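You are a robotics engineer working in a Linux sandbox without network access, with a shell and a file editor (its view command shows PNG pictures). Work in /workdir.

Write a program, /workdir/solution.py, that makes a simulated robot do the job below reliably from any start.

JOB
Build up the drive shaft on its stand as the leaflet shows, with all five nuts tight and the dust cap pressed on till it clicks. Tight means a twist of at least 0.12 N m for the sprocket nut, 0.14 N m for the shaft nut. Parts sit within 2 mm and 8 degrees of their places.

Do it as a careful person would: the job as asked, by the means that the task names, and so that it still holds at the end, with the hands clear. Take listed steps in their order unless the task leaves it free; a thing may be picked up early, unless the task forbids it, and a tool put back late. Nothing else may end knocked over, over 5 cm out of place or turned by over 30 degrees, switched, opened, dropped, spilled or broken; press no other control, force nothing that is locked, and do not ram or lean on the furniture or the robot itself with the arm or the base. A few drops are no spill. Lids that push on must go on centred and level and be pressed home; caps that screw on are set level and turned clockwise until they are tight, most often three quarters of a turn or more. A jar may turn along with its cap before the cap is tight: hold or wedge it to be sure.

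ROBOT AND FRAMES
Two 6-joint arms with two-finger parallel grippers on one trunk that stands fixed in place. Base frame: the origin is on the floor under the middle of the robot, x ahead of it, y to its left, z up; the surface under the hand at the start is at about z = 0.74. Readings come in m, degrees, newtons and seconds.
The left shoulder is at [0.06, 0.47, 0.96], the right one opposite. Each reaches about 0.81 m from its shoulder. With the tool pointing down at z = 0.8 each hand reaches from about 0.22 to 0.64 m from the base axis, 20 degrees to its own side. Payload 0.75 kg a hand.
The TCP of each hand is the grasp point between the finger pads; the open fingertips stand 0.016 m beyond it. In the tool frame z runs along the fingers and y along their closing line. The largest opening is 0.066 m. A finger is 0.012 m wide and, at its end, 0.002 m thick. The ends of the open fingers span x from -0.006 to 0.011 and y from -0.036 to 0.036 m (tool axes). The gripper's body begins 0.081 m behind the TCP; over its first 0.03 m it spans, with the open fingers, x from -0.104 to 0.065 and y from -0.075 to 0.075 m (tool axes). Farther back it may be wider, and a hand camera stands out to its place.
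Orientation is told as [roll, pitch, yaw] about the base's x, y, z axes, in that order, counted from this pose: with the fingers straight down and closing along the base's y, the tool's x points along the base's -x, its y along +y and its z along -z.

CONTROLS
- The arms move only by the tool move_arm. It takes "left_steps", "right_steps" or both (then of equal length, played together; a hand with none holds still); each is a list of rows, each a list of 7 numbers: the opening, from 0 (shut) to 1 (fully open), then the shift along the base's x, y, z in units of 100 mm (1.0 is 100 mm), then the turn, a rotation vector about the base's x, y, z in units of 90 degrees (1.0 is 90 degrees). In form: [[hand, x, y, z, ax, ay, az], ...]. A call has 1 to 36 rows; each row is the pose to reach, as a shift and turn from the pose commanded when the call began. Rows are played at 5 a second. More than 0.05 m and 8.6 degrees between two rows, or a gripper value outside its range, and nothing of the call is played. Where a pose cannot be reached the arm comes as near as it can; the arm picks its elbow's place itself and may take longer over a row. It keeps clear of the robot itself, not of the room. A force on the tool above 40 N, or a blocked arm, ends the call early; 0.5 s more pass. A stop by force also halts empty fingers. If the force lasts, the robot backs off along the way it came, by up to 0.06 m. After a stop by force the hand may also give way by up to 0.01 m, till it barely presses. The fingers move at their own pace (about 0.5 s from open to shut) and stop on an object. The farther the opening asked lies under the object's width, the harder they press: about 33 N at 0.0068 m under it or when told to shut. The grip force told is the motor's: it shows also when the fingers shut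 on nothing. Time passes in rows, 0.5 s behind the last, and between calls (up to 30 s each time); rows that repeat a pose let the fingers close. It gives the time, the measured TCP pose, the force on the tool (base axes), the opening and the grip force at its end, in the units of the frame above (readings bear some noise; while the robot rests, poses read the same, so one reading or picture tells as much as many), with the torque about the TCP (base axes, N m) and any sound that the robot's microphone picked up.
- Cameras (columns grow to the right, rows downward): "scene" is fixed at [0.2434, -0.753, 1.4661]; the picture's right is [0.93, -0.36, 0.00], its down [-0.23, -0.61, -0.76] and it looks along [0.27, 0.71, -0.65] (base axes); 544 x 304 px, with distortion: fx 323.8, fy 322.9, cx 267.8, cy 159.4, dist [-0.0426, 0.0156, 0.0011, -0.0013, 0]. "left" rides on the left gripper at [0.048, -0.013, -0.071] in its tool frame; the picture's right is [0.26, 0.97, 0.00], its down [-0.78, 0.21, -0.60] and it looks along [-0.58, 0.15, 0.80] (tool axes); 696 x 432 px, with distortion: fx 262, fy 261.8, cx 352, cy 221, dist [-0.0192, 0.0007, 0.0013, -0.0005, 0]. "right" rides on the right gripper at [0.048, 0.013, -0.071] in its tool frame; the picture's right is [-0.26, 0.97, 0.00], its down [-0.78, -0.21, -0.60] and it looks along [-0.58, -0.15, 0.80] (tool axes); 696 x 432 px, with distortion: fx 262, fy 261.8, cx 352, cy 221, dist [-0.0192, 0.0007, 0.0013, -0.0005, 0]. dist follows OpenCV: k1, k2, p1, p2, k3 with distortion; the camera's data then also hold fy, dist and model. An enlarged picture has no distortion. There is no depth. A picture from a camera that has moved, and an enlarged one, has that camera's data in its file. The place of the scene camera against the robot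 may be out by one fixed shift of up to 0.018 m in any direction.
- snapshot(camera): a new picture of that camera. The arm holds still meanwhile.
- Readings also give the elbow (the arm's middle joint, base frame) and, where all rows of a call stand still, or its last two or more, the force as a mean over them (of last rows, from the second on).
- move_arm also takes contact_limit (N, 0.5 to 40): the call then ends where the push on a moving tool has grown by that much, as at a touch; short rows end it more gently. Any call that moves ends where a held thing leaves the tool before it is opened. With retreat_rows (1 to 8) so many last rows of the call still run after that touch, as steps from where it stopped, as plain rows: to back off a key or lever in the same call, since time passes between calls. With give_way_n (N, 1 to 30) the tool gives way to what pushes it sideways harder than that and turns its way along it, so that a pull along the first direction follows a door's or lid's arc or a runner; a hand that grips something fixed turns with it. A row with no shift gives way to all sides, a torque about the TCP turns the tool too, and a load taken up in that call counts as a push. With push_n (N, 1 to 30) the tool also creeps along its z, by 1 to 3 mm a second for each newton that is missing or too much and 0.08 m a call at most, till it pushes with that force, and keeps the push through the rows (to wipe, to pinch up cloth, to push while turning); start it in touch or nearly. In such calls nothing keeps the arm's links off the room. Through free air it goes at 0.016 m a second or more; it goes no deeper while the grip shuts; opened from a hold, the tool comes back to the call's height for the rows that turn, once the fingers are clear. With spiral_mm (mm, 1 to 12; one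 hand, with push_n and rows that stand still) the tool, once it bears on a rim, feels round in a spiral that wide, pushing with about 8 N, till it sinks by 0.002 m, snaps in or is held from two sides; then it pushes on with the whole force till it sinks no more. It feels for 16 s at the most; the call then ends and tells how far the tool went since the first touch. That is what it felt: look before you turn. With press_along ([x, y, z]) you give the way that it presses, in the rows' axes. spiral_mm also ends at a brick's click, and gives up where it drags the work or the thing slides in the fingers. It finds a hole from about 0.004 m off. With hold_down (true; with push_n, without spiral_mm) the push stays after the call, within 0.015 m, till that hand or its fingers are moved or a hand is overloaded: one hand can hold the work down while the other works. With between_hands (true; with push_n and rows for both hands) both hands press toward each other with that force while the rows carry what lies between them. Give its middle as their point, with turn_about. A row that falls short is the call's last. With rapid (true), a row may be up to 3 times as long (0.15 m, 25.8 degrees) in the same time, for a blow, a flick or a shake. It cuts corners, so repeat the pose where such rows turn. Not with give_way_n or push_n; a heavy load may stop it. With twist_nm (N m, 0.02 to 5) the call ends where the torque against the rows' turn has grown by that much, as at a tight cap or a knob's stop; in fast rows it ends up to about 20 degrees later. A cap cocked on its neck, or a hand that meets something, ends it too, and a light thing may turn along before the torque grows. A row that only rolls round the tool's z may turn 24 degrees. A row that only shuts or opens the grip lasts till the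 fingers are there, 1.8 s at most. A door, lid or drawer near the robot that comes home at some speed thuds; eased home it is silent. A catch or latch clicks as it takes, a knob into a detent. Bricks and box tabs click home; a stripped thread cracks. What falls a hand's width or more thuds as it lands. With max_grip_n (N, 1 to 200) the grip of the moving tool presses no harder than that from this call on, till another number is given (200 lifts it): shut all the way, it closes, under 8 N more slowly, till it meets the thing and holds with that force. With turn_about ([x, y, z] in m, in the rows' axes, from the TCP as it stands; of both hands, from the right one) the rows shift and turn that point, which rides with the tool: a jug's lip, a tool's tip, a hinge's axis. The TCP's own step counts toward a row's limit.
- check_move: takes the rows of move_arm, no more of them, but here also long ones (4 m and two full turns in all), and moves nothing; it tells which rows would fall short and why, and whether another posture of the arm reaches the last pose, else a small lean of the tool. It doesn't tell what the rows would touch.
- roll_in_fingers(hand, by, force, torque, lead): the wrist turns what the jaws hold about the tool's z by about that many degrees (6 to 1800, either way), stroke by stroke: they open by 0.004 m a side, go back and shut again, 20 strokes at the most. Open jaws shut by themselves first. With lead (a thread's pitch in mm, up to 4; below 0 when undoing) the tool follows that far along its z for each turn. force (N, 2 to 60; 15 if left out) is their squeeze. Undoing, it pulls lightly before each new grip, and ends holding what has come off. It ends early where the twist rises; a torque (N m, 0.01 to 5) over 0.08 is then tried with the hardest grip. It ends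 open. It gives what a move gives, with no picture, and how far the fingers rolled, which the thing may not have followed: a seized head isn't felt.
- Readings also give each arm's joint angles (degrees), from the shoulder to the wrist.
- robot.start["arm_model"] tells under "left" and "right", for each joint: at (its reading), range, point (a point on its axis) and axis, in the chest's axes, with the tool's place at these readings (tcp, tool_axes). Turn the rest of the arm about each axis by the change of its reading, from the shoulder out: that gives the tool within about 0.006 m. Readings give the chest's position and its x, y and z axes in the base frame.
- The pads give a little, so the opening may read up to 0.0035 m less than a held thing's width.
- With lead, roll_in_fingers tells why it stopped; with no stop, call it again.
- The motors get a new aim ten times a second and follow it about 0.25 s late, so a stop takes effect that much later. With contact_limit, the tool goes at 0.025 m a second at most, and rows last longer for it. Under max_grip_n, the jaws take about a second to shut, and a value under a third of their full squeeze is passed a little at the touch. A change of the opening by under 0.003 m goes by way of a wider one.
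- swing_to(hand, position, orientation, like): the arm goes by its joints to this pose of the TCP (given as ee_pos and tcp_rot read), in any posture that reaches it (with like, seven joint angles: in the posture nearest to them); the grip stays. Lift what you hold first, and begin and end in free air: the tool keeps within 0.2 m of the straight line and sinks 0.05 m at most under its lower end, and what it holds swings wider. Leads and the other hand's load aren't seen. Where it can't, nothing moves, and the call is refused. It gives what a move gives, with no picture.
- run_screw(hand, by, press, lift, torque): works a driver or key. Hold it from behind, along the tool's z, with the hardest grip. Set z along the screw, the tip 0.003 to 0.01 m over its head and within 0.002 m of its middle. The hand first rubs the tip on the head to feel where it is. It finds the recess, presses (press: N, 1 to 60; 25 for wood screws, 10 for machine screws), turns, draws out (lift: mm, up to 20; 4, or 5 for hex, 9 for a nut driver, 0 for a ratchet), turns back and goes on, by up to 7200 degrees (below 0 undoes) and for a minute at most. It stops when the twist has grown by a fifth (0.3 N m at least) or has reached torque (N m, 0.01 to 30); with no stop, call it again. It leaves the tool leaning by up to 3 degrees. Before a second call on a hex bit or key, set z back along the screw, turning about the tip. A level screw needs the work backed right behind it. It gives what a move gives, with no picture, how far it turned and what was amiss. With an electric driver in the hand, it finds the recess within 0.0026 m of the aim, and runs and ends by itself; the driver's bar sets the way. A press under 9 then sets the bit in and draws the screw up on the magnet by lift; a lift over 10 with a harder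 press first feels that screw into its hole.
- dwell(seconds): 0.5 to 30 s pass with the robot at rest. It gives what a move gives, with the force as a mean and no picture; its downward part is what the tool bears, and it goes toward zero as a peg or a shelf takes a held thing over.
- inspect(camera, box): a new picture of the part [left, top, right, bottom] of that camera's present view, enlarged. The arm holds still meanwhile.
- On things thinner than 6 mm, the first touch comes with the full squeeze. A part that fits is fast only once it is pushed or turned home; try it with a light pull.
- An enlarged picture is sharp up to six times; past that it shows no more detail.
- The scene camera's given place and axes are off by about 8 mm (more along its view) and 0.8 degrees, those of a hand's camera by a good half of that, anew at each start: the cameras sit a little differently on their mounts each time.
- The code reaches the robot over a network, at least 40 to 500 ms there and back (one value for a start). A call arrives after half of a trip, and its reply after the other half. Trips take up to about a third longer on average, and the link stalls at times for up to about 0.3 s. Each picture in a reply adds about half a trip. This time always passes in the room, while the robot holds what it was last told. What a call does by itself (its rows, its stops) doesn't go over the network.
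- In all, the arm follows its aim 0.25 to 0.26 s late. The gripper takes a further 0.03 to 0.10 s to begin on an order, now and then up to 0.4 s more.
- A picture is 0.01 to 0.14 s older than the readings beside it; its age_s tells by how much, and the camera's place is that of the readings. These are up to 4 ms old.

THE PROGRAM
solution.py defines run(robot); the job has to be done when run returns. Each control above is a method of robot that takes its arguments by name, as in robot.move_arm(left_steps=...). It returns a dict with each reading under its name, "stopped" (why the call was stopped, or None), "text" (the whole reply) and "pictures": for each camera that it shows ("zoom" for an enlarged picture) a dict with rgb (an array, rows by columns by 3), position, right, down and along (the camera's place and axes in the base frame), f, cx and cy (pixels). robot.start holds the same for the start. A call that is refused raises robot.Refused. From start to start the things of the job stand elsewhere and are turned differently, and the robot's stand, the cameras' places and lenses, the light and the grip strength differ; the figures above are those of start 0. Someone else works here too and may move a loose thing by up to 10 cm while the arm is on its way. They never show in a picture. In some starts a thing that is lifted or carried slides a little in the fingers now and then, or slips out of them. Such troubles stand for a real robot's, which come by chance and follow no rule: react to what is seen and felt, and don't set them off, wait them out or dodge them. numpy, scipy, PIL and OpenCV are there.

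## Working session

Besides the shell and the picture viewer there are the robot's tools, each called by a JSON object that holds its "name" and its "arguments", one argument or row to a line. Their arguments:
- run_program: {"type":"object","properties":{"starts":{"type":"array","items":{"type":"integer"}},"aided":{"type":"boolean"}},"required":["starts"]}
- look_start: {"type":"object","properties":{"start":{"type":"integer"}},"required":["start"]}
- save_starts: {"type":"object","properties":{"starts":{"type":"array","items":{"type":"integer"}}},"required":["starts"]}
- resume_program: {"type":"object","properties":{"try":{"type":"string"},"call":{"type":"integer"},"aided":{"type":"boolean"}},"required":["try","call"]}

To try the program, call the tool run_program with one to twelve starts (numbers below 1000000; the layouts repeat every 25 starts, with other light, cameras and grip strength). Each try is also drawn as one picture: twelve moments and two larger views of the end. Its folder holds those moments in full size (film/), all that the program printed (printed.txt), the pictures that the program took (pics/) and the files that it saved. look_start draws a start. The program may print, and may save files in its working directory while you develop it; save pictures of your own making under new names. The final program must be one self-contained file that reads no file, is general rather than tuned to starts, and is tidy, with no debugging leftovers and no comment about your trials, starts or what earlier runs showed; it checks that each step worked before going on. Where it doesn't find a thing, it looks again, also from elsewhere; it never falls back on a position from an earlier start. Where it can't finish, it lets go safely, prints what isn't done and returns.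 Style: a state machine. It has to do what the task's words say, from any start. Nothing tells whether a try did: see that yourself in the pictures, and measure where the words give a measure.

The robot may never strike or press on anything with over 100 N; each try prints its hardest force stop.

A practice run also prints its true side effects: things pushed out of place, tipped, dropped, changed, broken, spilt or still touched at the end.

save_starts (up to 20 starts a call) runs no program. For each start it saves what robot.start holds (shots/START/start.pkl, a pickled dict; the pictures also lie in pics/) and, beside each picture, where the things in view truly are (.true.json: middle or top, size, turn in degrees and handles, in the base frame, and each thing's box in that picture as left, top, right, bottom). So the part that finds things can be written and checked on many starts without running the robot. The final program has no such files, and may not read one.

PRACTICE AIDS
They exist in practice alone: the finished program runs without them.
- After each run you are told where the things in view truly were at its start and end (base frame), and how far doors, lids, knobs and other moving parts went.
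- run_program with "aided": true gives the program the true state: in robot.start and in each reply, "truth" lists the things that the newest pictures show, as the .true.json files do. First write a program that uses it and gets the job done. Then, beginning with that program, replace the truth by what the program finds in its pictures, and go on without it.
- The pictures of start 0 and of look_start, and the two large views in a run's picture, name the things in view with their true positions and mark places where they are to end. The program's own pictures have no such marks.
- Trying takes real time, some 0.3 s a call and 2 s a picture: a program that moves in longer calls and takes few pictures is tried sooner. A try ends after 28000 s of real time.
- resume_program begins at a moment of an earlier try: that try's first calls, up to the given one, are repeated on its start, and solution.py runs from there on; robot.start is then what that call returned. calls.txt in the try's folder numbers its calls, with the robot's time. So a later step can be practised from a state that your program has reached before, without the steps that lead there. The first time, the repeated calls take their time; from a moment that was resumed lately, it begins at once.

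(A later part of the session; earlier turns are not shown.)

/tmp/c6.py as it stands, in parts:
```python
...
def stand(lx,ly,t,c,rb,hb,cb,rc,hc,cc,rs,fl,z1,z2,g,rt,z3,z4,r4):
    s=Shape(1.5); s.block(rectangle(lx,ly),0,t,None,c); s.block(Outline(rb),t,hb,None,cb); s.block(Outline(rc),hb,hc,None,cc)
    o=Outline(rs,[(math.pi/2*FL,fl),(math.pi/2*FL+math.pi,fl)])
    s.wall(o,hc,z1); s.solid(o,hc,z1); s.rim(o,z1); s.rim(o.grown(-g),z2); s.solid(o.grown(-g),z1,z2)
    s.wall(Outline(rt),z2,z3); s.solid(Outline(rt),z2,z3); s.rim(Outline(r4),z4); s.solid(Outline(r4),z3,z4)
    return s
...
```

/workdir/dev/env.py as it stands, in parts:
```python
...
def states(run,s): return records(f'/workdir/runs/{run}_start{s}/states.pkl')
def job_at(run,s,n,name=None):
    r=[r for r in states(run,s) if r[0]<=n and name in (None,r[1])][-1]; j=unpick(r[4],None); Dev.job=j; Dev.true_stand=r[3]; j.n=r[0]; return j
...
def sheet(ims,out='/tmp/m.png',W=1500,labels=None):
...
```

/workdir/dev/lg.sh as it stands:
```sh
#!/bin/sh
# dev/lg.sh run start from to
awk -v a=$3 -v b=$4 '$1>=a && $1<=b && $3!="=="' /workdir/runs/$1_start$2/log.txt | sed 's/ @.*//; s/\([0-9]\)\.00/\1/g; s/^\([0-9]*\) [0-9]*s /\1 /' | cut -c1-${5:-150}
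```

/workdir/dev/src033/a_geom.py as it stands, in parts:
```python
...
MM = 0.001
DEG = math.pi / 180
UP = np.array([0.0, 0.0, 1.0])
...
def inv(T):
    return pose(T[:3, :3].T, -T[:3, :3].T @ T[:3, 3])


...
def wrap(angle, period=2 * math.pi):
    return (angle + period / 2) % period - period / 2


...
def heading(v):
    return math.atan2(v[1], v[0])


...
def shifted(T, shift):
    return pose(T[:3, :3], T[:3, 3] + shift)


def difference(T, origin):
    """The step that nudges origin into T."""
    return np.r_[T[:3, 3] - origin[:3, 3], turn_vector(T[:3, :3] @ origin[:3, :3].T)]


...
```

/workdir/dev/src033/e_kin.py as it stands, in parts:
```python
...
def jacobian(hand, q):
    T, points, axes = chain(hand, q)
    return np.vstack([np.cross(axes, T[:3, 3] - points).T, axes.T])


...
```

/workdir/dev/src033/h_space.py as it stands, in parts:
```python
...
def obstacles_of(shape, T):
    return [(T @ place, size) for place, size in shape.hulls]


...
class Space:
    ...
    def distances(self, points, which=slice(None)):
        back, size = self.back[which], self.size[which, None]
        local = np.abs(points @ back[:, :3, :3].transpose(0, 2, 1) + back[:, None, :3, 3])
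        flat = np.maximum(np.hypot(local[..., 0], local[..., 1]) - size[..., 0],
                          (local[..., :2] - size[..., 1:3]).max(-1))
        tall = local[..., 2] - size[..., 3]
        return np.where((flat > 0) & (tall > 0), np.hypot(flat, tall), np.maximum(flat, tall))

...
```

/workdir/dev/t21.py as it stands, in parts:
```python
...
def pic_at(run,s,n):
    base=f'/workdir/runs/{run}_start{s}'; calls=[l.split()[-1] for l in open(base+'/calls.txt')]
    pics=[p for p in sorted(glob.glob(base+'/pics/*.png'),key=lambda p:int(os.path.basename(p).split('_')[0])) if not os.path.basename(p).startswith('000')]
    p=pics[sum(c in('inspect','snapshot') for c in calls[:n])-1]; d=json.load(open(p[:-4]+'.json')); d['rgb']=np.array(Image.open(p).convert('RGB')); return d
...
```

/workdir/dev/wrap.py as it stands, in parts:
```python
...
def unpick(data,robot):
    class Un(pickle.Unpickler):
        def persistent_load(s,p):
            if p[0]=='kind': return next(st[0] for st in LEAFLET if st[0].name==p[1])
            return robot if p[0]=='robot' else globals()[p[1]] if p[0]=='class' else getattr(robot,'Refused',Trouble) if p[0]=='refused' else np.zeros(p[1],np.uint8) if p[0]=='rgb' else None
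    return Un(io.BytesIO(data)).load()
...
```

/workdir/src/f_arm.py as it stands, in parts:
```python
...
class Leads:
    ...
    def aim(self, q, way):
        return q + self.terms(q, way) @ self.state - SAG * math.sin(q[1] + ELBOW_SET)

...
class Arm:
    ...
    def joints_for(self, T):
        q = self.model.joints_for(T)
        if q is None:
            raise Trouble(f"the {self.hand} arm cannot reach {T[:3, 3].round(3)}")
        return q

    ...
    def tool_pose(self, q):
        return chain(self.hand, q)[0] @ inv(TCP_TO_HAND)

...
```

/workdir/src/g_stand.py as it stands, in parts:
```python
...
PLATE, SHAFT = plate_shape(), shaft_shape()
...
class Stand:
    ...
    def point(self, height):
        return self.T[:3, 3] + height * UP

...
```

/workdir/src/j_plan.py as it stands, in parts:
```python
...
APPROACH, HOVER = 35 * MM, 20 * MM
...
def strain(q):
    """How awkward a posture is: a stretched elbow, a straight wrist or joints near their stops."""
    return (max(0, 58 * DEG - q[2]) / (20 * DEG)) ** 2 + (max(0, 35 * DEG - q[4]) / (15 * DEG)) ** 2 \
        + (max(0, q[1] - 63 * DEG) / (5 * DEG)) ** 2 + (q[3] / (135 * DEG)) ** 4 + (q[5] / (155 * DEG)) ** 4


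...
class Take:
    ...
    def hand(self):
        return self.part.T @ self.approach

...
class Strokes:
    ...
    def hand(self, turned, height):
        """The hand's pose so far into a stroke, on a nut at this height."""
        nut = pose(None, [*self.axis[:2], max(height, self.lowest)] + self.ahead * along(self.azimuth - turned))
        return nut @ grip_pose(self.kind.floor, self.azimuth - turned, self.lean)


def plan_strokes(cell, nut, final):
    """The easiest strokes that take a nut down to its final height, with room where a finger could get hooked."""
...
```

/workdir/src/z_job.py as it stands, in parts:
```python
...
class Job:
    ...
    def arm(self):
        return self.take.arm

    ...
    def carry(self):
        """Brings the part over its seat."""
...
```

```bash
cd /workdir; export OMP_NUM_THREADS=1; cat > /tmp/t.py <<'EOF'
src=open('/workdir/dev/t21.py').read().split("if __name__")[0]; exec(src)
j=job_at('035',101,371,'align'); arm=j.arm; print(arm.q/DEG, arm.aim/DEG, arm.leads.state[:3]*1e3, arm.leads.state[3:]/DEG, j.take.lean/DEG)
for h in (j.seat.rise+HOVER, j.seat.rise+.0045, j.seat.mouth+.0045,0):
    T=shifted(j.target@inv(arm.hold),h*UP); q=arm.joints_for(T); print(round(h*1e3),q/DEG,strain(q),T[:3,3]*1e3, np.linalg.svd(jacobian(arm.hand,q)*np.array([1,1,1,.2,.2,.2])[:,None])[1].round(3).tolist())
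import glob
f=sorted(glob.glob('/workdir/runs/035_start102/film/*')); print(f[-3:])
ims=[pic_at('035',102,n)['rgb'] for n in (298,300,303)]
sheet(ims)
EOF
python3 /tmp/t.py; dev/lg.sh 035 102 288 304 150
```

```text
[ 56.7  54.7  34.4 -17.6  43.3  24.2] [ 56.8  54.6  33.  -19.5  43.5  26. ] [ 1.6  0.4 -4.3] [ 0.  -0.3 -1.4  0.1  0.9  0.5  0.1  0.2  0.1 -0.  -0.2 -0.5  0.  -0.1 -0.7] 50.0
56 [ 56.5  53.9  35.6 -17.5  42.7  24.6] 1.2564703794103869 [505.3 114.7 953.9] [0.943, 0.781, 0.272, 0.219, 0.076, 0.036]
41 [ 56.5  54.   38.4 -18.3  39.9  25.6] 0.9610225691099236 [505.3 114.7 938.4] [0.945, 0.78, 0.274, 0.217, 0.072, 0.039]
20 [ 56.6  54.5  41.4 -19.5  36.5  27.1] 0.6924307745773913 [505.3 114.7 917.3] [0.949, 0.778, 0.277, 0.214, 0.069, 0.042]
0 [ 56.6  55.4  43.4 -20.7  33.6  28.6] 0.5399677788308258 [505.3 114.7 897.8] [0.952, 0.777, 0.279, 0.212, 0.066, 0.043]
['/workdir/runs/035_start102/film/09_833s.png', '/workdir/runs/035_start102/film/10_950s.png', '/workdir/runs/035_start102/film/11_1070s.png']
289 down [0.2 -0.6 3.5 -0.1 -0.3 -0.1] [-7.0 -0.5 2.5]
292 settled [-0.8 -0.4 -0.7 -0.1 0.2 -0.2]
293 closed 45.60 24.60 [-0.7 -0.4 -0.6 0.1 0.1 -0.0]
295 hold 0.49 [-1.5 -0.2 0.7 0.1 0.1 -0.1] 45.60 err[0.1 -1.1 -0.0] tilt 0/0 yaw-0
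295 carry 0.38
296 STOPPED stopped in row 13 (right hand): the held thing left the tool; the commanded pose is now the measured one
296 TROUBLE Stopped the right arm was stopped: stopped in row 13 (right hand): the held thing left the tool; the commanded pose is now the measured on
303 found chain sprocket 0.52 [452.6 -101.1 761.2] 176.03
303 TROUBLE Trouble no arm gets at the chain sprocket
303 TROUBLE Lost the chain sprocket is not where it was
```

View /tmp/m.png

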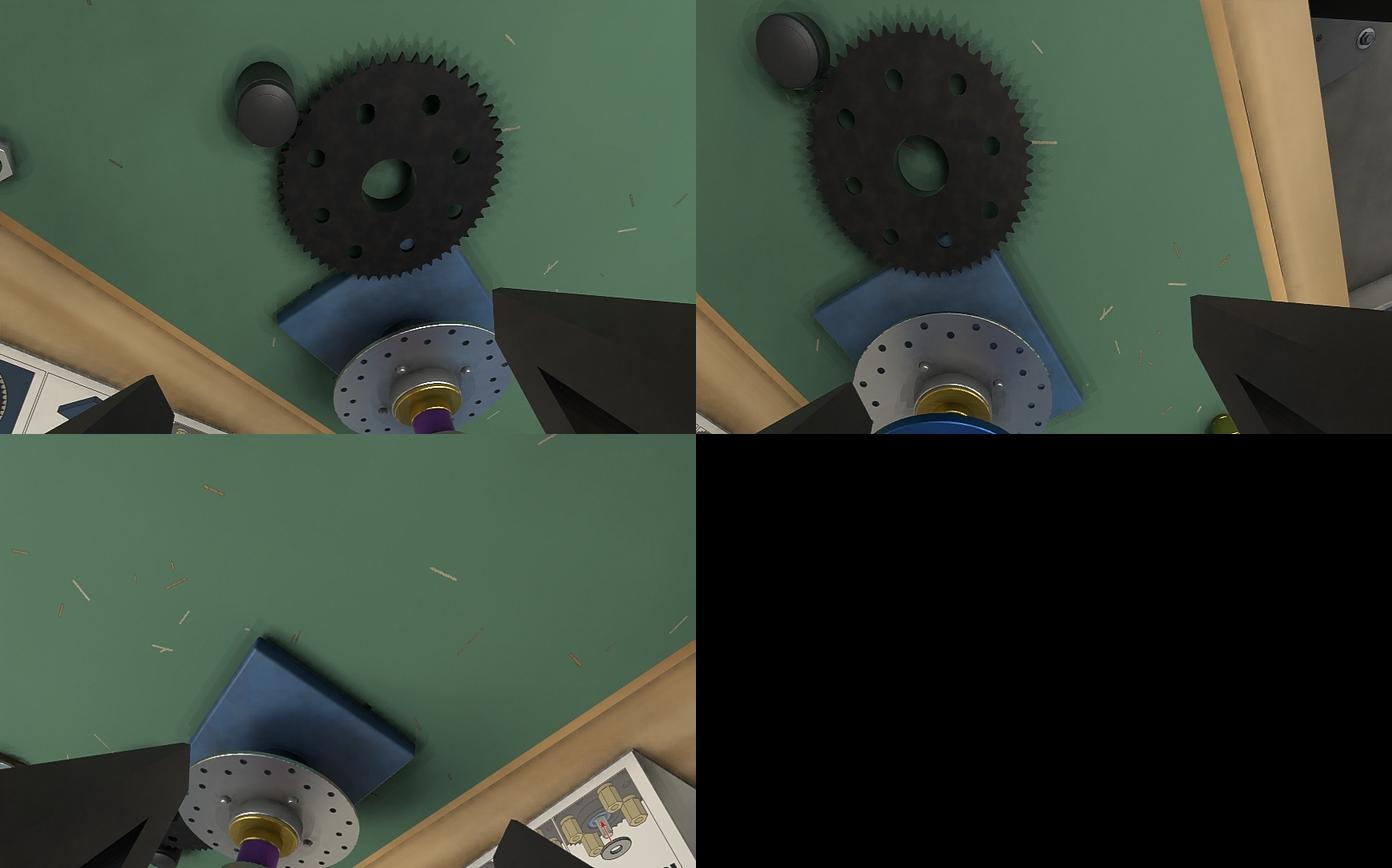

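```bash
cd /workdir; cat dev/p34.py | head -60; cat runs/034_start75/log.txt | cut -c1-170 | head -40; sed -n '437,452p' runs/035_start106/calls.txt | tr '\n' ';'; echo; grep -h wrench runs/035_start106/log.txt; dev/lg.sh 035 106 470 490 130
```

```text
def run(robot):
    robot=Spy(robot)
    Dev.n,name,_,Dev.true_stand,data=[r for r in records('/workdir/runs/033_start75/states.pkl') if r[1]=='screw'][0]
    job=unpick(data,robot); Dev.job=job; cell=job.cell
    w=Wrench(cell,job.part,job.seat.final); arm=w.arm
    def tell(tag):
        r=robot.snapshot(camera='scene')
        print(tag,[(t['name'][:9],t['centre'],t['yaw'],t['tilt']) for t in Dev.truth if t['name'] in ('chain sprocket','brake disc') or t['centre'][2]>.9],(arm.T[:3,3]*1e3).round(1),arm.gap,arm.force)
        robot.snapshot(camera='left')
    arm.note(robot.start); arm.way=np.zeros(6); arm.aim=arm.leads.aim(arm.q,arm.way); arm.opening=w.shut/FULL_OPENING
    job.part.T[2,3]=job.seat.final; w.at=w.span
    print('miss',difference(arm.T,w.hand(w.at))*U)
    tell('start')
    arm.set_gap(w.wide); tell('open')
    for to in (40,20,0):
        arm.cycle([(arm.joints_for(w.hand(to*DEG)),w.wide)]*2); w.at=to*DEG; print('miss',difference(arm.T,w.hand(w.at))*U); tell(to)
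323 720s wrench left 35.00 60.00 4.00 10.59
437 864.1 s move_arm;438 866.4 s move_arm;439 868.3 s move_arm;440 869.8 s move_arm;441 871.2 s move_arm;442 872.6 s move_arm;443 874.1 s move_arm;444 876.3 s move_arm;445 878.2 s move_arm;446 879.7 s move_arm;447 881.1 s move_arm;448 882.5 s move_arm;449 884.0 s move_arm;450 886.2 s move_arm;451 887.6 s move_arm;452 889.1 s move_arm;
335 652s wrench left 30.00 60.00 4.00 2.00 11.35
466 916s wrench left 30.00 60.00 6.00 5.00 11.35
507 992s wrench right 30.00 120.00 4.00 2.00 11.43
593 1183s wrench left 35.00 120.00 4.00 2.00 11.35
708 1420s wrench right 25.00 60.00 4.00 2.00 11.37
868 1745s wrench left 30.00 60.00 0.00 2.00 13.19
470 stack 0.59 [-1.2 0.9 -0.1] 0.08
470 stack 0.61 [0.0 0.0 0.2] -0.04
470 mounted 0.62 [-0.9 0.1 0.3 0.5 1.1 -0.5] 142.23 err[1.4 -1.1 0.6] tilt 1/0 yaw+29
472 back 5.53 [-0.7 -1.4 1.2 -0.1 0.0 -0.2]
473 grip 5.53 16 28.70 -0.05 [0.1 -1.3 1.7]
474 step 20.53 16 29 0.02 -0.03 [0.5 -1.2 1.6]
475 step 35.53 16 29 0.20 0.15 [0.7 -1.5 1.8]
476 step 41.53 16 28.80 0.27 0.22 [0.7 -2.3 1.8]
477 step 47.53 16.40 29.30 0.32 0.27 [0.9 -3.1 2.1]
479 stack 0.53 [-0.1 -0.4 -0.0] -5.27
479 stack 0.62 [0.1 -0.1 0.2] 0.32
479 mounted 0.64 [-0.0 0.2 0.1 0.7 -0.1 9.8] 142.18 err[1.4 -1.1 0.6] tilt 2/0 yaw+29
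479 round [27.0] 0.18 0.07 0.15
480 back 42.62 [1.6 -1.2 0.1 -0.2 -0.2 -0.1]
482 grip 42.62 15.90 29.20 0.03 [-0.2 -0.4 -0.2]
483 step 48.62 16 29.90 0.34 0.29 [0.1 -0.3 -0.0]
485 stack 0.53 [-0.1 0.2 -0.4] -1.06
485 stack 0.62 [0.2 -0.2 0.1] 1.12
485 mounted 0.59 [-0.1 -0.2 0.3 0.1 0.2 4.2] 142.49 err[1.3 -0.3 0.9] tilt 2/0 yaw+29
485 round [27.0 29.0] 0.15 0.05 0.40
486 plan sprocket nut 0.30 right 20 [365.4 -313.4 763.4] None
489 seen 0.66 [1.3 -0.2 0.0 0.0 0.0 -0.3] err[-0.9 0.2 0.4] tilt 0/0 yaw+30
490 over [-1.4 -0.1 1.4 0.1 -0.1 0.5]
```

```bash
cd /workdir; cat runs/034_start75/printed.txt | cut -c1-420; dev/lg.sh 033 75 392 410 150; python3 - <<'EOF'
import re,numpy as np,collections
D=collections.defaultdict(list)
for s in range(100,112):
    calls=[l.split() for l in open(f'/workdir/runs/035_start{s}/calls.txt')]
    t={int(c[0]):float(c[1]) for c in calls}
    L=[l.split() for l in open(f'/workdir/runs/035_start{s}/log.txt')]
    span=None; out=collections.defaultdict(list)
    for l in L:
        if len(l)>2 and l[2]=='wrench': span=l[5]
        if len(l)>3 and l[2] in('back','spin','grip','step'):
            n=int(l[0])
            if l[2]=='back' and l[3] not in('0','-0.00','0.00','-0'): continue
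            out[(l[2],span if l[2] in('back','spin') else '')].append(t[n]-t[n-1])
    print(s,' | '.join('%s%s %s'%(k[0],k[1][:3],np.percentile(v,[0,10,50,90,100]).round(1).tolist()) for k,v in sorted(out.items()) if k[0]!='spin'))
EOF
```

```text
miss [-0.7 -4.5 -1.4 -0.3 -0.2  0.2]
start [('brake dis', [0.499, 0.012, 0.817], -1.0, 0), ('chain spr', [0.5, 0.011, 0.897], -94.0, 0), ('sprocket ', [0.538, 0.008, 0.905], -105.0, 0)] [545.8  12.4 909.8] 0.0162 [-11.5   6.9  -1.3]
open [('brake dis', [0.499, 0.012, 0.817], -1.0, 0), ('chain spr', [0.5, 0.011, 0.897], -94.0, 0), ('sprocket ', [0.538, 0.008, 0.905], -105.0, 0)] [547.2  13.6 910.1] 0.0292 [-10.9   7.6  -0.7]
miss [ 2.8  5.9 -8.1  1.4  0.  -2.3]
40 [('brake dis', [0.5, 0.012, 0.817], -1.0, 0), ('chain spr', [0.5, 0.01, 0.897], -86.0, 0), ('sprocket ', [0.538, 0.014, 0.905], -96.0, 0)] [549.7  23.1 903.1] 0.0291 [ 3.6 -0.9  3.4]
miss [-8.7 -4.6 -4.   1.1  0.4 -3. ]
20 [('brake dis', [0.487, 0.001, 0.817], 10.0, 0), ('chain spr', [0.487, 0.001, 0.897], -76.0, 0), ('sprocket ', [0.525, 0.01, 0.905], -62.0, 0)] [538.4  12.8 907.2] 0.029 [ 1.3 -3.5  0.1]
miss [-0.2 -1.3 -6.8 -0.2  0.3 -0.2]
0 [('brake dis', [0.487, 0.001, 0.817], 10.0, 0), ('chain spr', [0.487, 0.001, 0.897], -76.0, 0), ('sprocket ', [0.525, 0.01, 0.906], -52.0, 0)] [547.1  16.4 904.4] 0.0293 [-8.6 10.  -1. ]
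392 step 60 16.20 23.50 0.06 [-10.3 7.3 0.1]
393 grip 0 17.80 17.70 -0.04
394 step 15 17.90 18.10 0.07 [9.5 -9.5 0.6]
395 step 30 17.90 18 -0.01 [9.5 -10.1 0.4]
396 step 45 17.90 17.90 0.06 [-10.2 6.8 -0.3]
397 step 60 17.80 18.20 0.08 [-11.2 6.3 -0.1]
398 grip 0 18.40 18.10 -0.04
399 step 15 18 17.80 0.15 [7.7 -9.7 0.7]
400 step 30 18.70 19 0.15 [9.2 -10.0 -0.1]
401 step 45 18.40 17.90 0.08 [-9.7 7.3 -0.6]
402 step 60 16.20 23.90 0.13 [-12.5 7.9 -1.6]
403 grip 0 10.40 0.20 0.04
403 TROUBLE Trouble the jaws have missed the sprocket nut
405 stack 0 [0.0 0.0 0.0] 0
405 stack 0 [0.0 0.0 0.0] 0
405 mounted 0 [0.0 0.0 0.0 0.0 0.0 0.0] 142 err[32.1 9.5 0.4] tilt 1/0 yaw-29
405 TROUBLE Trouble the sprocket nut is not seen on its seat
409 stack 0.09 [-2.5 -0.3 0.0] -0.77
409 stack 0.08 [-1.5 -3.5 0.3] 3.90
409 mounted 0.07 [0.3 -0.7 3.3 2.2 2.9 -7.8] 152.23 err[32.9 11.2 10.6] tilt 4/0 yaw+23
409 TROUBLE Trouble the sprocket nut is not seen on its seat
100 back120 [2.5, 2.6, 2.7, 2.8, 2.9] | back60. [1.9, 1.9, 2.1, 2.2, 2.5] | grip [1.4, 1.5, 1.7, 1.9, 1.9] | step [0.8, 1.1, 1.3, 1.5, 1.6]
101 
102 
103 back120 [2.4, 2.6, 2.6, 2.7, 3.5] | back60. [1.8, 2.0, 2.0, 2.2, 2.3] | grip [1.1, 1.2, 1.2, 1.2, 1.6] | step [0.8, 0.8, 1.2, 1.3, 1.5]
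104 back120 [2.4, 2.4, 2.6, 2.6, 2.8] | back60. [1.8, 1.8, 2.0, 2.1, 2.3] | grip [1.2, 1.3, 1.7, 1.9, 1.9] | step [0.8, 0.9, 1.2, 1.3, 1.5]
105 back120 [2.4, 2.6, 3.3, 3.5, 3.5] | back60. [1.8, 2.0, 2.1, 2.9, 3.2] | grip [1.2, 1.2, 1.2, 1.3, 1.4] | step [0.7, 1.0, 1.2, 1.3, 1.5]
106 back120 [2.6, 2.8, 2.9, 3.0, 3.2] | back60. [2.0, 2.1, 2.2, 2.4, 2.6] | grip [1.4, 1.8, 1.9, 2.1, 2.3] | step [1.0, 1.2, 1.4, 1.6, 1.8]
107 back120 [2.8, 2.8, 2.8, 3.0, 3.2] | back60. [2.0, 2.0, 2.2, 2.4, 2.6] | grip [1.7, 1.8, 1.8, 2.0, 2.0] | step [0.9, 1.2, 1.4, 1.5, 1.6]
108 back120 [3.2, 3.3, 3.7, 3.9, 4.0] | back60. [2.3, 2.7, 3.1, 3.2, 3.5] | grip [1.5, 1.5, 1.7, 1.8, 2.4] | step [1.1, 1.2, 1.5, 1.7, 1.9]
109 
110 back120 [2.7, 2.7, 2.9, 3.1, 3.4] | back60. [2.1, 2.2, 2.3, 2.5, 3.2] | grip [1.5, 1.5, 1.5, 1.8, 2.0] | step [1.1, 1.2, 1.5, 1.7, 1.8]
111 back120 [2.7, 2.7, 2.8, 2.9, 3.1] | back60. [2.0, 2.1, 2.3, 2.4, 2.7] | grip [1.5, 1.5, 1.7, 1.9, 2.2] | step [1.0, 1.2, 1.5, 1.6, 1.7]
```

```bash
cd /workdir; export OMP_NUM_THREADS=1; cat > /tmp/t.py <<'EOF'
src=open('/workdir/dev/t21.py').read().split("if __name__")[0]; exec(src)
def dense(gap):
    P=[]
    for back in np.arange(0,45,1.):
        for x in np.linspace(-5-0.365*back,5+0.19*back,15):
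            for y in np.linspace(0.1*back,1.6+0.44*back,4): P.append([x,y,-back])
    one=np.array(P)*MM+[0,gap/2,0]; return np.vstack([one,one*[1,-1,1]])
for s in (100,103,104,105,106,107,108,110,111):
  for r in [r for r in states('035',s) if r[1]=='screw' and r[2]<14]:
    j=job_at('035',s,r[0],'screw'); cell=j.cell; nut=j.part; c,S=plan_strokes(cell,nut,j.seat.final)
    sh=Space(obstacles_of(SHAFT,cell.stand.T)); F=dense(nut.kind.width+12*MM); out=[]
    for t in np.arange(0,S.span+.01,15*DEG):
        H=S.hand(t,j.seat.final); P=carry(H,F); d=sh.distances(P).min(0); k=d.argmin(); out.append(d[k]*1e3)
        if d[k]*1e3<=min(out): w=F[k]*1e3
    print(s,r[0],r[2],S.arm.hand[0],'%.1f lean %d az %d span %d lift %d ahead %d'%(c,round(S.lean/DEG),wrap(S.azimuth-heading(cell.stand.point(0)-nut.centre),2*math.pi)/DEG,round(S.span/DEG),round((S.lowest-j.seat.final)*1e3),S.ahead*1e3),np.array(out),w)
EOF
python3 /tmp/t.py
```

```text
100 346 10 l 4.5 lean 30 az 169 span 60 lift 4 ahead 2 [15.1  9.7  5.6  1.6  4.8] [  9.6 -26.7 -24. ]
100 485 11 l 1.7 lean 35 az 15 span 120 lift 4 ahead 2 [24.3 28.1 24.6 20.9 17.4 14.  11.   9.7  6.3] [  2.9  26.2 -23. ]
100 581 12 l 2.1 lean 25 az 81 span 60 lift 4 ahead 2 [ 9.8 10.5 14.2 18.7 22.2] [ -8.4 -23.6 -17. ]
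100 719 13 r 2.3 lean 30 az -15 span 60 lift 4 ahead 2 [23.9 20.4 17.  12.8 10.3] [-10.5  22.7 -15. ]
103 356 10 r 3.5 lean 30 az -102 span 60 lift 6 ahead 5 [ 7.5  4.2  6.8 11.7 15.8] [  9.6  26.7 -24. ]
103 520 11 r 1.4 lean 30 az 105 span 120 lift 4 ahead 2 [ 6.2  9.6 10.6 13.  17.3 20.6 24.1 27.9 24.5] [  4.5 -26.2 -23. ]
103 627 12 l 2.4 lean 35 az 76 span 60 lift 4 ahead 2 [10.  12.7 16.2 19.5 23.3] [-10.5 -22.7 -15. ]
103 775 13 r 1.5 lean 30 az 13 span 120 lift 4 ahead 2 [24.2 27.5 23.7 20.2 16.8 12.5 10.2  9.2  5.8] [  4.5  26.2 -23. ]
104 377 10 r 3.6 lean 30 az -104 span 60 lift 6 ahead 5 [ 7.1  4.2  7.4 12.2 16.3] [  9.6  26.7 -24. ]
104 537 11 r 1.3 lean 30 az 105 span 120 lift 4 ahead 2 [ 6.2  9.5 10.6 12.9 17.2 20.6 24.1 27.9 24.4] [  4.5 -26.2 -23. ]
104 628 12 l 2.4 lean 35 az 77 span 60 lift 4 ahead 2 [10.9 13.4 17.  20.3 24. ] [-10.5 -22.7 -15. ]
104 777 13 r 1.5 lean 30 az 14 span 120 lift 4 ahead 2 [24.2 27.6 23.8 20.3 16.9 12.7 10.3  9.2  5.9] [  4.5  26.2 -23. ]
105 354 10 l 4.5 lean 30 az 168 span 60 lift 4 ahead 2 [14.7  9.6  5.4  1.7  5.5] [  9.8 -27.1 -25. ]
105 512 11 l 1.6 lean 35 az 15 span 120 lift 4 ahead 2 [24.5 28.3 24.6 21.  17.5 14.1 11.1  9.7  6.3] [  2.9  26.2 -23. ]
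105 609 12 l 2.1 lean 25 az 81 span 60 lift 4 ahead 2 [ 9.7 10.4 14.2 18.7 22.1] [ -8.4 -23.6 -17. ]
105 771 13 r 2.2 lean 30 az -17 span 60 lift 4 ahead 2 [23.4 20.  16.5 12.3 10.2] [-10.8  23.1 -16. ]
106 335 10 l 4.2 lean 30 az 163 span 60 lift 4 ahead 2 [12.7  8.4  3.5  2.3  7.1] [  9.8 -27.1 -25. ]
106 466 10 l 3.9 lean 30 az 144 span 60 lift 6 ahead 5 [10.5  5.5  4.1  7.9 10.2] [  9.6 -26.7 -24. ]
106 507 11 r 1.4 lean 30 az 96 span 120 lift 4 ahead 2 [ 8.2 10.1 11.3 15.2 19.  22.4 26.  25.7 22.1] [ -0.3 -25.3 -21. ]
106 593 12 l 1.6 lean 35 az 90 span 120 lift 4 ahead 2 [ 9.4 10.8 13.7 17.2 20.6 24.2 28.  24.5 20.9] [ -4.6 -24.5 -19. ]
106 708 13 r 2.1 lean 25 az -32 span 60 lift 4 ahead 2 [19.5 15.4 11.1  9.6  8.7] [ -1.8  24.9 -20. ]
107 350 10 l 4.8 lean 35 az 177 span 60 lift 6 ahead 5 [19.3 13.2  9.2  4.7  2.8] [  9.8 -27.1 -25. ]
107 498 11 l 1.6 lean 35 az 17 span 120 lift 4 ahead 2 [23.8 27.5 25.  21.5 17.8 14.6 11.3  9.9  6.8] [  1.2  25.8 -22. ]
107 593 12 l 2.1 lean 25 az 87 span 60 lift 4 ahead 2 [ 9.2  9.6 12.2 17.  20.5] [ -4.6 -24.5 -19. ]
107 723 13 r 3.8 lean 45 az -15 span 60 lift 4 ahead 2 [24.7 20.7 17.2 15.  11.9] [ -9.7  21.8 -13. ]
108 376 10 l 3.6 lean 30 az -177 span 60 lift 6 ahead 5 [21.1 17.5 12.9  8.6  4.3] [  9.6 -26.7 -24. ]
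108 517 11 l 1.2 lean 25 az 21 span 120 lift 4 ahead 2 [22.  25.7 25.3 21.6 18.3 13.5 10.1  9.6  7.8] [  1.3  25.3 -21. ]
108 619 12 l 1.8 lean 35 az 110 span 120 lift 4 ahead 2 [ 4.3  8.6 10.6 12.6 16.3 19.4 23.1 26.8 25.8] [  6.2 -26.7 -24. ]
108 711 13 l 3.5 lean 25 az -92 span 60 lift 4 ahead 5 [ 7.9  4.8  4.1  8.9 13.5] [  9.8  27.1 -25. ]
110 362 10 l 4.6 lean 30 az 167 span 60 lift 4 ahead 2 [14.3  9.3  5.1  1.6  5.5] [  9.6 -26.7 -24. ]
110 498 11 l 1.8 lean 35 az 12 span 120 lift 4 ahead 2 [25.  27.6 23.8 20.1 16.9 13.3 10.7  9.2  5.4] [  4.5  26.2 -23. ]
110 597 12 l 1.9 lean 35 az 110 span 120 lift 4 ahead 2 [ 4.5  8.7 10.7 12.8 16.5 19.6 23.3 26.9 25.8] [  6.2 -26.7 -24. ]
110 688 13 r 2.2 lean 30 az -17 span 60 lift 4 ahead 2 [23.3 19.8 16.3 12.1  9.9] [-10.5  22.7 -15. ]
111 364 10 l 4.9 lean 35 az 168 span 60 lift 6 ahead 5 [15.2 10.4  6.5  2.7  5.4] [  9.8 -27.1 -25. ]
111 508 11 l 1.9 lean 39 az 15 span 120 lift 4 ahead 2 [24.8 28.6 25.  21.2 17.7 14.9 11.7 10.   6.4] [  1.2  26.2 -23. ]
111 606 12 l 2.2 lean 25 az 80 span 60 lift 4 ahead 2 [ 9.8 10.7 14.5 18.9 22.4] [ -8.4 -23.6 -17. ]
111 735 13 r 2.3 lean 30 az -14 span 60 lift 4 ahead 2 [23.9 20.4 17.  12.7 10.1] [-10.5  22.7 -15. ]
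```

```bash
cd /workdir; grep -l "STOPPED" runs/*/log.txt runs/*/printed.txt 2>/dev/null | tr '\n' ' '; echo; dev/lg.sh 035 110 940 975 150; grep -h -A6 STOPPED runs/033_start80/log.txt | cut -c1-150
```

```text
runs/030_start51/log.txt runs/030_start54/log.txt runs/030_start55/log.txt runs/030_start57/log.txt runs/033_start77/log.txt runs/033_start79/log.txt runs/033_start80/log.txt runs/035_start101/log.txt runs/035_start102/log.txt runs/035_start110/log.txt 
940 step 15 18.60 19.40 0.03 -0.04 [0.4 -0.8 0.6]
941 step 30 18.60 19.80 0.03 -0.02 [0.6 -0.9 0.8]
942 step 45 18.60 19.20 0.01 -0.04 [0.3 -0.9 0.8]
943 step 60 18.60 18.90 0.08 0.03 [0.3 -1.1 0.8]
944 back 0 [-1.5 -1.1 -0.8 0.0 -0.1 -0.0]
945 grip 0 18.60 19.90 -0.12 [-1.1 -0.6 -0.6]
946 step 15 18.70 19.10 0.04 -0.01 [-0.8 -0.5 -0.5]
947 step 30 18.60 19.20 0.02 -0.03 [-0.6 -0.3 -0.5]
948 step 45 18.60 19.80 -0.01 -0.06 [-0.4 -0.0 -0.4]
949 step 60 18.70 19.10 0.08 0.03 [-0.1 0.2 -0.6]
950 back 0 [-0.3 -0.5 -2.4 -0.3 0.1 0.1]
951 STOPPED stopped in row 1 (left hand): the held thing left the tool; the commanded pose is now the measured one
951 TROUBLE Stopped the left arm was stopped: stopped in row 1 (left hand): the held thing left the tool; the commanded pose is now the measured one
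955 stack 0.54 [0.2 0.3 -0.2] 0.62
955 stack 0 [0.0 0.0 0.0] 0
955 mounted 0.53 [0.4 -0.0 0.5 0.6 -0.7 4.7] 157.55 err[0.3 -1.1 0.3] tilt 1/0 yaw+29
955 wrench left 25 60 0 2 14.10
959 stack 0.57 [0.2 -0.2 0.0] -0.15
959 stack 0 [0.0 0.0 0.0] 0
959 mounted 0.62 [0.7 -0.1 -0.5 -1.4 -0.2 -0.2] 157.07 err[0.6 -1.1 -0.2] tilt 2/0 yaw+29
961 back 45.55 [1.3 1.9 0.1 -0.2 -0.1 0.4]
962 grip 45.55 18.50 19.60 0.05 [-0.5 0.3 0.0]
963 step 51.55 18.50 19.90 0.04 -0.01 [-0.4 0.5 -0.1]
964 step 57.55 18.50 19.50 0.07 0.02 [-0.3 0.6 -0.0]
965 step 60 18.50 19.50 0.07 0.02 [-0.2 0.5 -0.0]
966 back 0 [-2.0 -1.2 -0.1 -0.1 -0.2 -0.5]
967 grip 0 18.70 19.40 0 [-0.8 -0.5 -0.3]
968 step 6 18.60 19.10 0.11 0.06 [-0.7 -0.4 -0.3]
969 step 12 18.60 19.50 0.10 0.05 [-0.7 -0.4 -0.3]
970 step 18 18.60 19.10 0.10 0.05 [-0.8 -0.0 -0.5]
971 step 24 18.70 19.10 0.13 0.08 [-0.7 -0.0 -0.5]
972 step 39 18.70 19.60 0.20 0.15 [-0.5 -0.1 -0.7]
973 step 45 18.70 19.30 0.24 0.19 [-0.5 -0.0 -0.7]
974 step 51 18.70 19.90 0.26 0.21 [-0.3 0.2 -0.5]
975 step 57 18.70 19.30 0.34 0.29 [-0.1 0.3 -0.5]
665 1526s STOPPED stopped in row 1 (right hand): the held thing left the tool; the commanded pose is now the measured one
665 1526s TROUBLE Stopped the right arm was stopped: stopped in row 1 (right hand): the held thing left the tool; the commanded pose is now the measur
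665 1526s == recover 13 real 3793 cpu 133 rss 295
666 1528s == check 13 real 3797 cpu 133 rss 295
667 1528s stack 0.12 [0.5 0.2 0.2] -2.20
667 1528s stack 0.11 [-1.7 1.8 -0.4] -5.50
667 1528s mounted 0.20 [0.1 -0.8 3.9 -0.4 1.4 11.8] 145.90 err[-7.4 2.2 4.3] tilt 2/0 yaw-9
--
708 1602s STOPPED stopped in row 5 (left hand): the held thing left the tool; the commanded pose is now the measured one
708 1602s TROUBLE Stopped the left arm was stopped: stopped in row 5 (left hand): the held thing left the tool; the commanded pose is now the measured
708 1602s == recover 14 real 3917 cpu 142 rss 295
709 1604s == check 14 real 3919 cpu 142 rss 295
710 1604s stack 0.56 [0.2 -0.3 -0.1] 0.36
710 1604s stack 0.00 [0.0 0.0 0.0] 0.00
710 1604s mounted 0.68 [-0.3 0.0 0.2 -0.3 -0.2 0.0] 154.18 err[0.4 -1.4 -0.3] tilt 0/0
```

```bash
cd /workdir; export OMP_NUM_THREADS=1; cat > /tmp/t.py <<'EOF'
exec(open('/workdir/dev/env.py').read())
for run,s,n,h in (('035',110,951,'left'),('035',102,296,'right'),('035',101,379,'right'),('033',77,271,'right'),('033',80,665,'right'),('033',80,708,'left')):
    R=states(run,s); k=[i for i,r in enumerate(R) if r[0]>=n][0]; print(run,s,n)
    for r in R[k-2:k+4]:
        j=unpick(r[4],None); a=j.cell.arms[h]; L=a.leads
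        print('  ',r[0],r[1],L.state[:3]*1e3,L.state[3:6]/DEG,(L.state[6:12]/DEG).round(2).tolist(),L.state[12:]/DEG,'lead',difference(a.tool_pose(L.aim(a.q,np.zeros(6))),a.tool_pose(a.q))[:3]*1e3,a.q/DEG, a.T[:3,3]*1e3)
EOF
python3 /tmp/t.py
```

```text
035 110 951
   853 check [-5.4 -0.7 -3.8] [0.6 0.8 0.9] [0.13, 0.87, 0.39, 0.1, 0.21, 0.12] [ 0.4  0.5 -0.7  0.  -0.5  1.1] lead [ 0.3  0.8 -4. ] [  1.6 -24.2 112.8  -2.2  92.2  -0.6] [ 291.   469.7 1052.1]
   854 screw [-5.4 -0.7 -3.8] [0.6 0.8 0.9] [0.13, 0.87, 0.39, 0.1, 0.21, 0.12] [ 0.4  0.5 -0.7  0.  -0.5  1.1] lead [ 0.3  0.8 -4. ] [  1.6 -24.2 112.8  -2.2  92.2  -0.6] [ 291.   469.7 1052.1]
   952 check [-5.2 -1.1 -0.8] [0.6 0.5 0.8] [0.13, 0.87, 0.39, 0.1, 0.21, 0.12] [ 0.5  0.4 -0.8  0.1 -0.4  1.2] lead [ 1.5 -0.  15.5] [-52.7  45.4  43.5  21.   72.7 -52.3] [493.5   9.8 944.5]
   955 screw [-3.8 -0.4 -2.5] [0.8 0.4 0.6] [0.13, 0.87, 0.39, 0.1, 0.22, 0.12] [ 0.4  0.7 -1.1 -0.  -0.2  1. ] lead [ 2.4  1.1 -1.2] [  2.  -24.6 113.3  -2.2  92.3  -0.5] [ 288.   470.6 1051.3]
   990 plan [-4.5 -0.6 -4.4] [0.6 0.2 1.4] [0.12, 0.87, 0.39, 0.1, 0.22, 0.12] [ 0.4  0.4 -1.4  0.1  0.2  1.7] lead [ 1.2  0.3 15.4] [-40.2  46.7  39.8 -16.5  75.   34.1] [499.7  16.1 943.1]
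   993 pick [-5.5 -0.8 -4.6] [0.7 0.5 1.3] [0.12, 0.87, 0.39, 0.1, 0.22, 0.12] [ 0.4  0.8 -1.5  0.2  0.1  1.7] lead [ 1.5  1.5 -1.3] [  1.9 -24.4 113.2  -2.4  91.9  -0.6] [ 289.9  469.9 1051.1]
035 102 296
   286 pick [-1.   1.2 -5.8] [-0.4 -0.1 -1. ] [0.14, 0.9, 0.42, 0.11, 0.18, 0.11] [-0.1 -0.1 -0.2 -0.1  0.1 -0.7] lead [3.8 1.1 9.8] [  3.9  41.6  82.9  44.9  40.7 -80.2] [ 619.1 -332.4  794.9]
   295 carry [-0.4  1.2 -6.3] [-0.4  0.1 -1.1] [0.13, 0.92, 0.42, 0.11, 0.19, 0.1] [-0.1 -0.1 -0.4 -0.1  0.  -0.7] lead [ 5.6  1.  10.5] [  3.8  41.9  83.7  45.2  40.7 -80.8] [ 613.9 -332.9  788.4]
   296 plan [-0.4  1.2 -6.3] [-0.4  0.1 -1.1] [0.13, 0.92, 0.42, 0.11, 0.19, 0.1] [-0.1 -0.1 -0.4 -0.1  0.  -0.7] lead [ 0.4  0.9 10.2] [ 41.7  31.7  62.7  14.3  54.4 -20.3] [493.  -27.5 977.9]
   303 plan [ 1.1  1.3 -0.3] [-1.  -0.1 -0.5] [0.13, 0.92, 0.42, 0.11, 0.19, 0.1] [-0.1  0.1 -0.4 -0.2  0.  -0.7] lead [ 3.1  0.6 -0.2] [ -1.4 -24.8 113.3   2.8  90.6   0.9] [ 290.2 -470.1 1050.6]
   303 plan [ 1.1  1.3 -0.3] [-1.  -0.1 -0.5] [0.13, 0.92, 0.42, 0.11, 0.19, 0.1] [-0.1  0.1 -0.4 -0.2  0.  -0.7] lead [ 3.1  0.6 -0.2] [ -1.4 -24.8 113.3   2.8  90.6   0.9] [ 290.2 -470.1 1050.6]
   303 plan [ 1.1  1.3 -0.3] [-1.  -0.1 -0.5] [0.13, 0.92, 0.42, 0.11, 0.19, 0.1] [-0.1  0.1 -0.4 -0.2  0.  -0.7] lead [ 3.1  0.6 -0.2] [ -1.4 -24.8 113.3   2.8  90.6   0.9] [ 290.2 -470.1 1050.6]
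035 101 379
   369 carry [ 1.9  1.5 -2.3] [-0.  -0.5 -1.3] [0.14, 0.92, 0.49, 0.09, 0.19, 0.11] [ 0.   0.2 -0.4  0.  -0.1 -0.7] lead [ 8.1  2.7 13.8] [   9.1   58.4   60.2   49.6   70.5 -102.1] [ 591.5 -236.9  782.5]
   370 align [ 1.6  0.4 -4.3] [ 0.  -0.3 -1.4] [0.15, 0.92, 0.49, 0.09, 0.19, 0.11] [-0.  -0.2 -0.5  0.  -0.1 -0.7] lead [ 2.   0.9 21.8] [ 56.7  54.7  34.4 -17.6  43.3  24.2] [504.4 116.8 951. ]
   385 check [ 0.1 -0.  11.7] [ 0.  -0.5 -1. ] [0.15, 0.99, 0.5, 0.09, 0.18, 0.1] [ 0.  -1.5 -0.5  0.  -0.1 -0.7] lead [-0.8 -0.5 51.4] [ 56.7  46.2  48.  -18.6  40.   26.1] [489.5  94.8 959.7]
   386 check [ 0.1 -0.  11.7] [ 0.  -0.5 -1. ] [0.15, 0.99, 0.5, 0.09, 0.18, 0.1] [ 0.  -1.5 -0.5  0.  -0.1 -0.7] lead [-0.8 -0.5 51.4] [ 56.5  46.4  47.8 -18.3  39.9  25.9] [491.2  94.2 959. ]
   388 check [ 0.8 -0.4 12.1] [ 0.1 -0.6 -1. ] [0.15, 0.99, 0.5, 0.09, 0.18, 0.1] [ 0.  -1.5 -0.5  0.  -0.1 -0.7] lead [-0.1 -1.  51.6] [ 57.2  44.2  51.9 -20.3  36.5  28.2] [484.8  95.5 964.7]
   392 check [ 1.6 -0.6 15.8] [ 0.7 -0.3 -1.2] [0.15, 0.99, 0.49, 0.09, 0.18, 0.1] [-0.  -1.3 -0.5 -0.1 -0.1 -1. ] lead [ 1.6 -0.8 52.1] [ 57.1  43.7  56.6 -21.7  32.4  30.1] [482.3  91.8 944.6]
033 77 271
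   264 pick [-1.5 -1.2 -7.7] [ 0.6 -0.1 -1.3] [0.14, 0.81, 0.49, 0.1, 0.16, 0.1] [ 0.2  0.2 -0.4 -0.3  0.1 -0.4] lead [1.3 2.2 2.5] [  48.2   45.4   78.5   26.1   82.6 -138.7] [271.1 -96.4 782.1]
   270 carry [-0.7 -0.1 -8.5] [ 0.6 -0.3 -1.3] [0.13, 0.84, 0.45, 0.1, 0.15, 0.1] [ 0.2 -0.  -0.5 -0.3  0.1 -0.4] lead [3.2 4.4 3.2] [  48.    44.3   82.1   27.3   79.7 -140. ] [ 264.9 -100.7  777. ]
   271 plan [-0.7 -0.1 -8.5] [ 0.6 -0.3 -1.3] [0.13, 0.84, 0.45, 0.1, 0.15, 0.1] [ 0.2 -0.  -0.5 -0.3  0.1 -0.4] lead [1.4 3.  5.5] [ 46.9  37.   73.7  17.2  66.7 -76.8] [374.5 -52.3 849.1]
   278 plan [ 2.5  0.2 -3. ] [-1.7  0.3 -1. ] [0.13, 0.84, 0.44, 0.1, 0.15, 0.1] [ 0.2 -0.6 -0.7 -0.4  0.1 -0.5] lead [4.3 0.2 1.5] [ -2.3 -24.7 113.4   3.6  89.8   1. ] [ 291.4 -469.9 1050.1]
   305 plan [ 3.8  1.5 -1.6] [ 0.  -0.8 -2.6] [0.14, 0.83, 0.45, 0.09, 0.15, 0.1] [ 0.1 -0.4 -0.6 -0.2  0.2 -0.8] lead [ 4.8  2.5 13.1] [  5.8  21.9  88.9  38.5  55.4 -75.7] [ 555.9 -308.4  932.1]
   334 plan [5.  2.3 0.8] [-1.5 -0.4 -1.5] [0.13, 0.85, 0.48, 0.1, 0.15, 0.1] [ 0.   0.1 -0.6 -0.6  0.3 -1. ] lead [6.6 1.1 2.1] [ -2.1 -24.4 113.8   3.5  90.2   0.8] [ 288.7 -469.4 1046.7]
033 80 665
   621 check [-3.5 -2.1 -5.8] [-0.5  0.4 -1.2] [0.08, 0.84, 0.43, 0.09, 0.19, 0.11] [-0.1  0.6 -1.2 -0.1 -0.3 -0.9] lead [ 0.5  1.6 10.4] [ 52.2  37.2  59.2 -23.1  59.6  39.8] [493.  -26.9 946.4]
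   622 screw [-3.5 -2.1 -5.8] [-0.5  0.4 -1.2] [0.08, 0.84, 0.43, 0.09, 0.19, 0.11] [-0.1  0.6 -1.2 -0.1 -0.3 -0.9] lead [ 0.5  1.6 10.3] [ 52.1  37.1  59.5 -23.   59.5  39.7] [493.5 -27.8 945.8]
   666 check [-4.9  0.6 -6.5] [-0.7  0.2 -0.9] [0.08, 0.84, 0.43, 0.09, 0.19, 0.11] [ 0.   0.4 -1.4 -0.1 -0.3 -0.9] lead [-1.8  6.8 12.2] [ 55.8  33.1  72.7 -39.3  47.5  57. ] [484.6 -25.2 935.4]
   667 check [-4.9  0.6 -6.5] [-0.7  0.2 -0.9] [0.08, 0.84, 0.43, 0.09, 0.19, 0.11] [ 0.   0.4 -1.4 -0.1 -0.3 -0.9] lead [-1.8  6.8 12.1] [ 55.7  33.   73.  -39.2  47.4  57. ] [484.7 -26.3 934.9]
   669 check [-4.4  2.6 -5.6] [-0.4  0.  -0.6] [0.08, 0.84, 0.43, 0.09, 0.19, 0.11] [ 0.1 -0.2 -1.1 -0.   0.  -0.9] lead [-2.6  5.6 16.7] [ 43.3  33.5  62.4   5.2  57.2 -18.7] [494.4 -39.4 959.4]
   673 screw [-4.2  1.8 -8.5] [-0.8  0.1 -0.8] [0.08, 0.84, 0.43, 0.09, 0.2, 0.11] [ 0.1 -0.1 -1.   0.1 -0.2 -0.9] lead [-2.3  5.3 13.6] [ 41.9  34.7  58.8   5.9  59.7 -20. ] [507.3 -44.5 967.1]
033 80 708
   699 align [-3.2 -0.2 -3.5] [0.5 0.7 1. ] [0.12, 0.88, 0.36, 0.11, 0.22, 0.11] [ 0.2  0.5 -0.5  0.4 -0.8  1.4] lead [ 2.9  0.4 10. ] [-38.3  39.2  58.2 -29.6  54.4  54.6] [510.3  13.5 948.1]
   702 mount [-2.8 -0.4 -3.4] [0.4 0.7 1.1] [0.12, 0.88, 0.36, 0.11, 0.22, 0.11] [ 0.2  0.4 -0.6  0.4 -0.8  1.3] lead [ 3.8 -0.1 11.2] [-38.3  39.4  61.2 -30.9  52.3  57. ] [506.3  13.5 929.4]
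   709 check [-0.3  2.2  5.8] [0.1 0.  1.3] [0.12, 0.88, 0.36, 0.11, 0.22, 0.11] [ 0.2  0.3 -0.6  0.4 -0.8  1.3] lead [ 5.9  2.9 21.1] [-36.8  36.6  64.3 -32.   53.7  58.6] [503.2  30.9 938.7]
   710 plan [-0.3  2.2  5.8] [0.1 0.  1.3] [0.12, 0.88, 0.36, 0.11, 0.22, 0.11] [ 0.2  0.3 -0.6  0.4 -0.8  1.3] lead [ 5.9  2.9 21.1] [-36.7  36.6  64.3 -32.   53.9  58.6] [503.   32.2 938.6]
   713 pick [0.3 0.9 4.4] [1.1 0.3 0.8] [0.12, 0.88, 0.36, 0.11, 0.22, 0.11] [ 0.2  0.3 -0.6  0.4 -0.8  1.4] lead [6.4 3.  4.8] [  1.  -23.9 112.7  -0.6  91.2   2.9] [ 289.2  471.4 1051.7]
   722 carry [0.3 0.9 4.4] [1.1 0.3 0.8] [0.12, 0.88, 0.36, 0.11, 0.22, 0.11] [ 0.2  0.3 -0.6  0.4 -0.8  1.4] lead [6.4 3.  4.8] [  1.  -23.9 112.7  -0.6  91.2   2.9] [ 289.2  471.4 1051.7]
```

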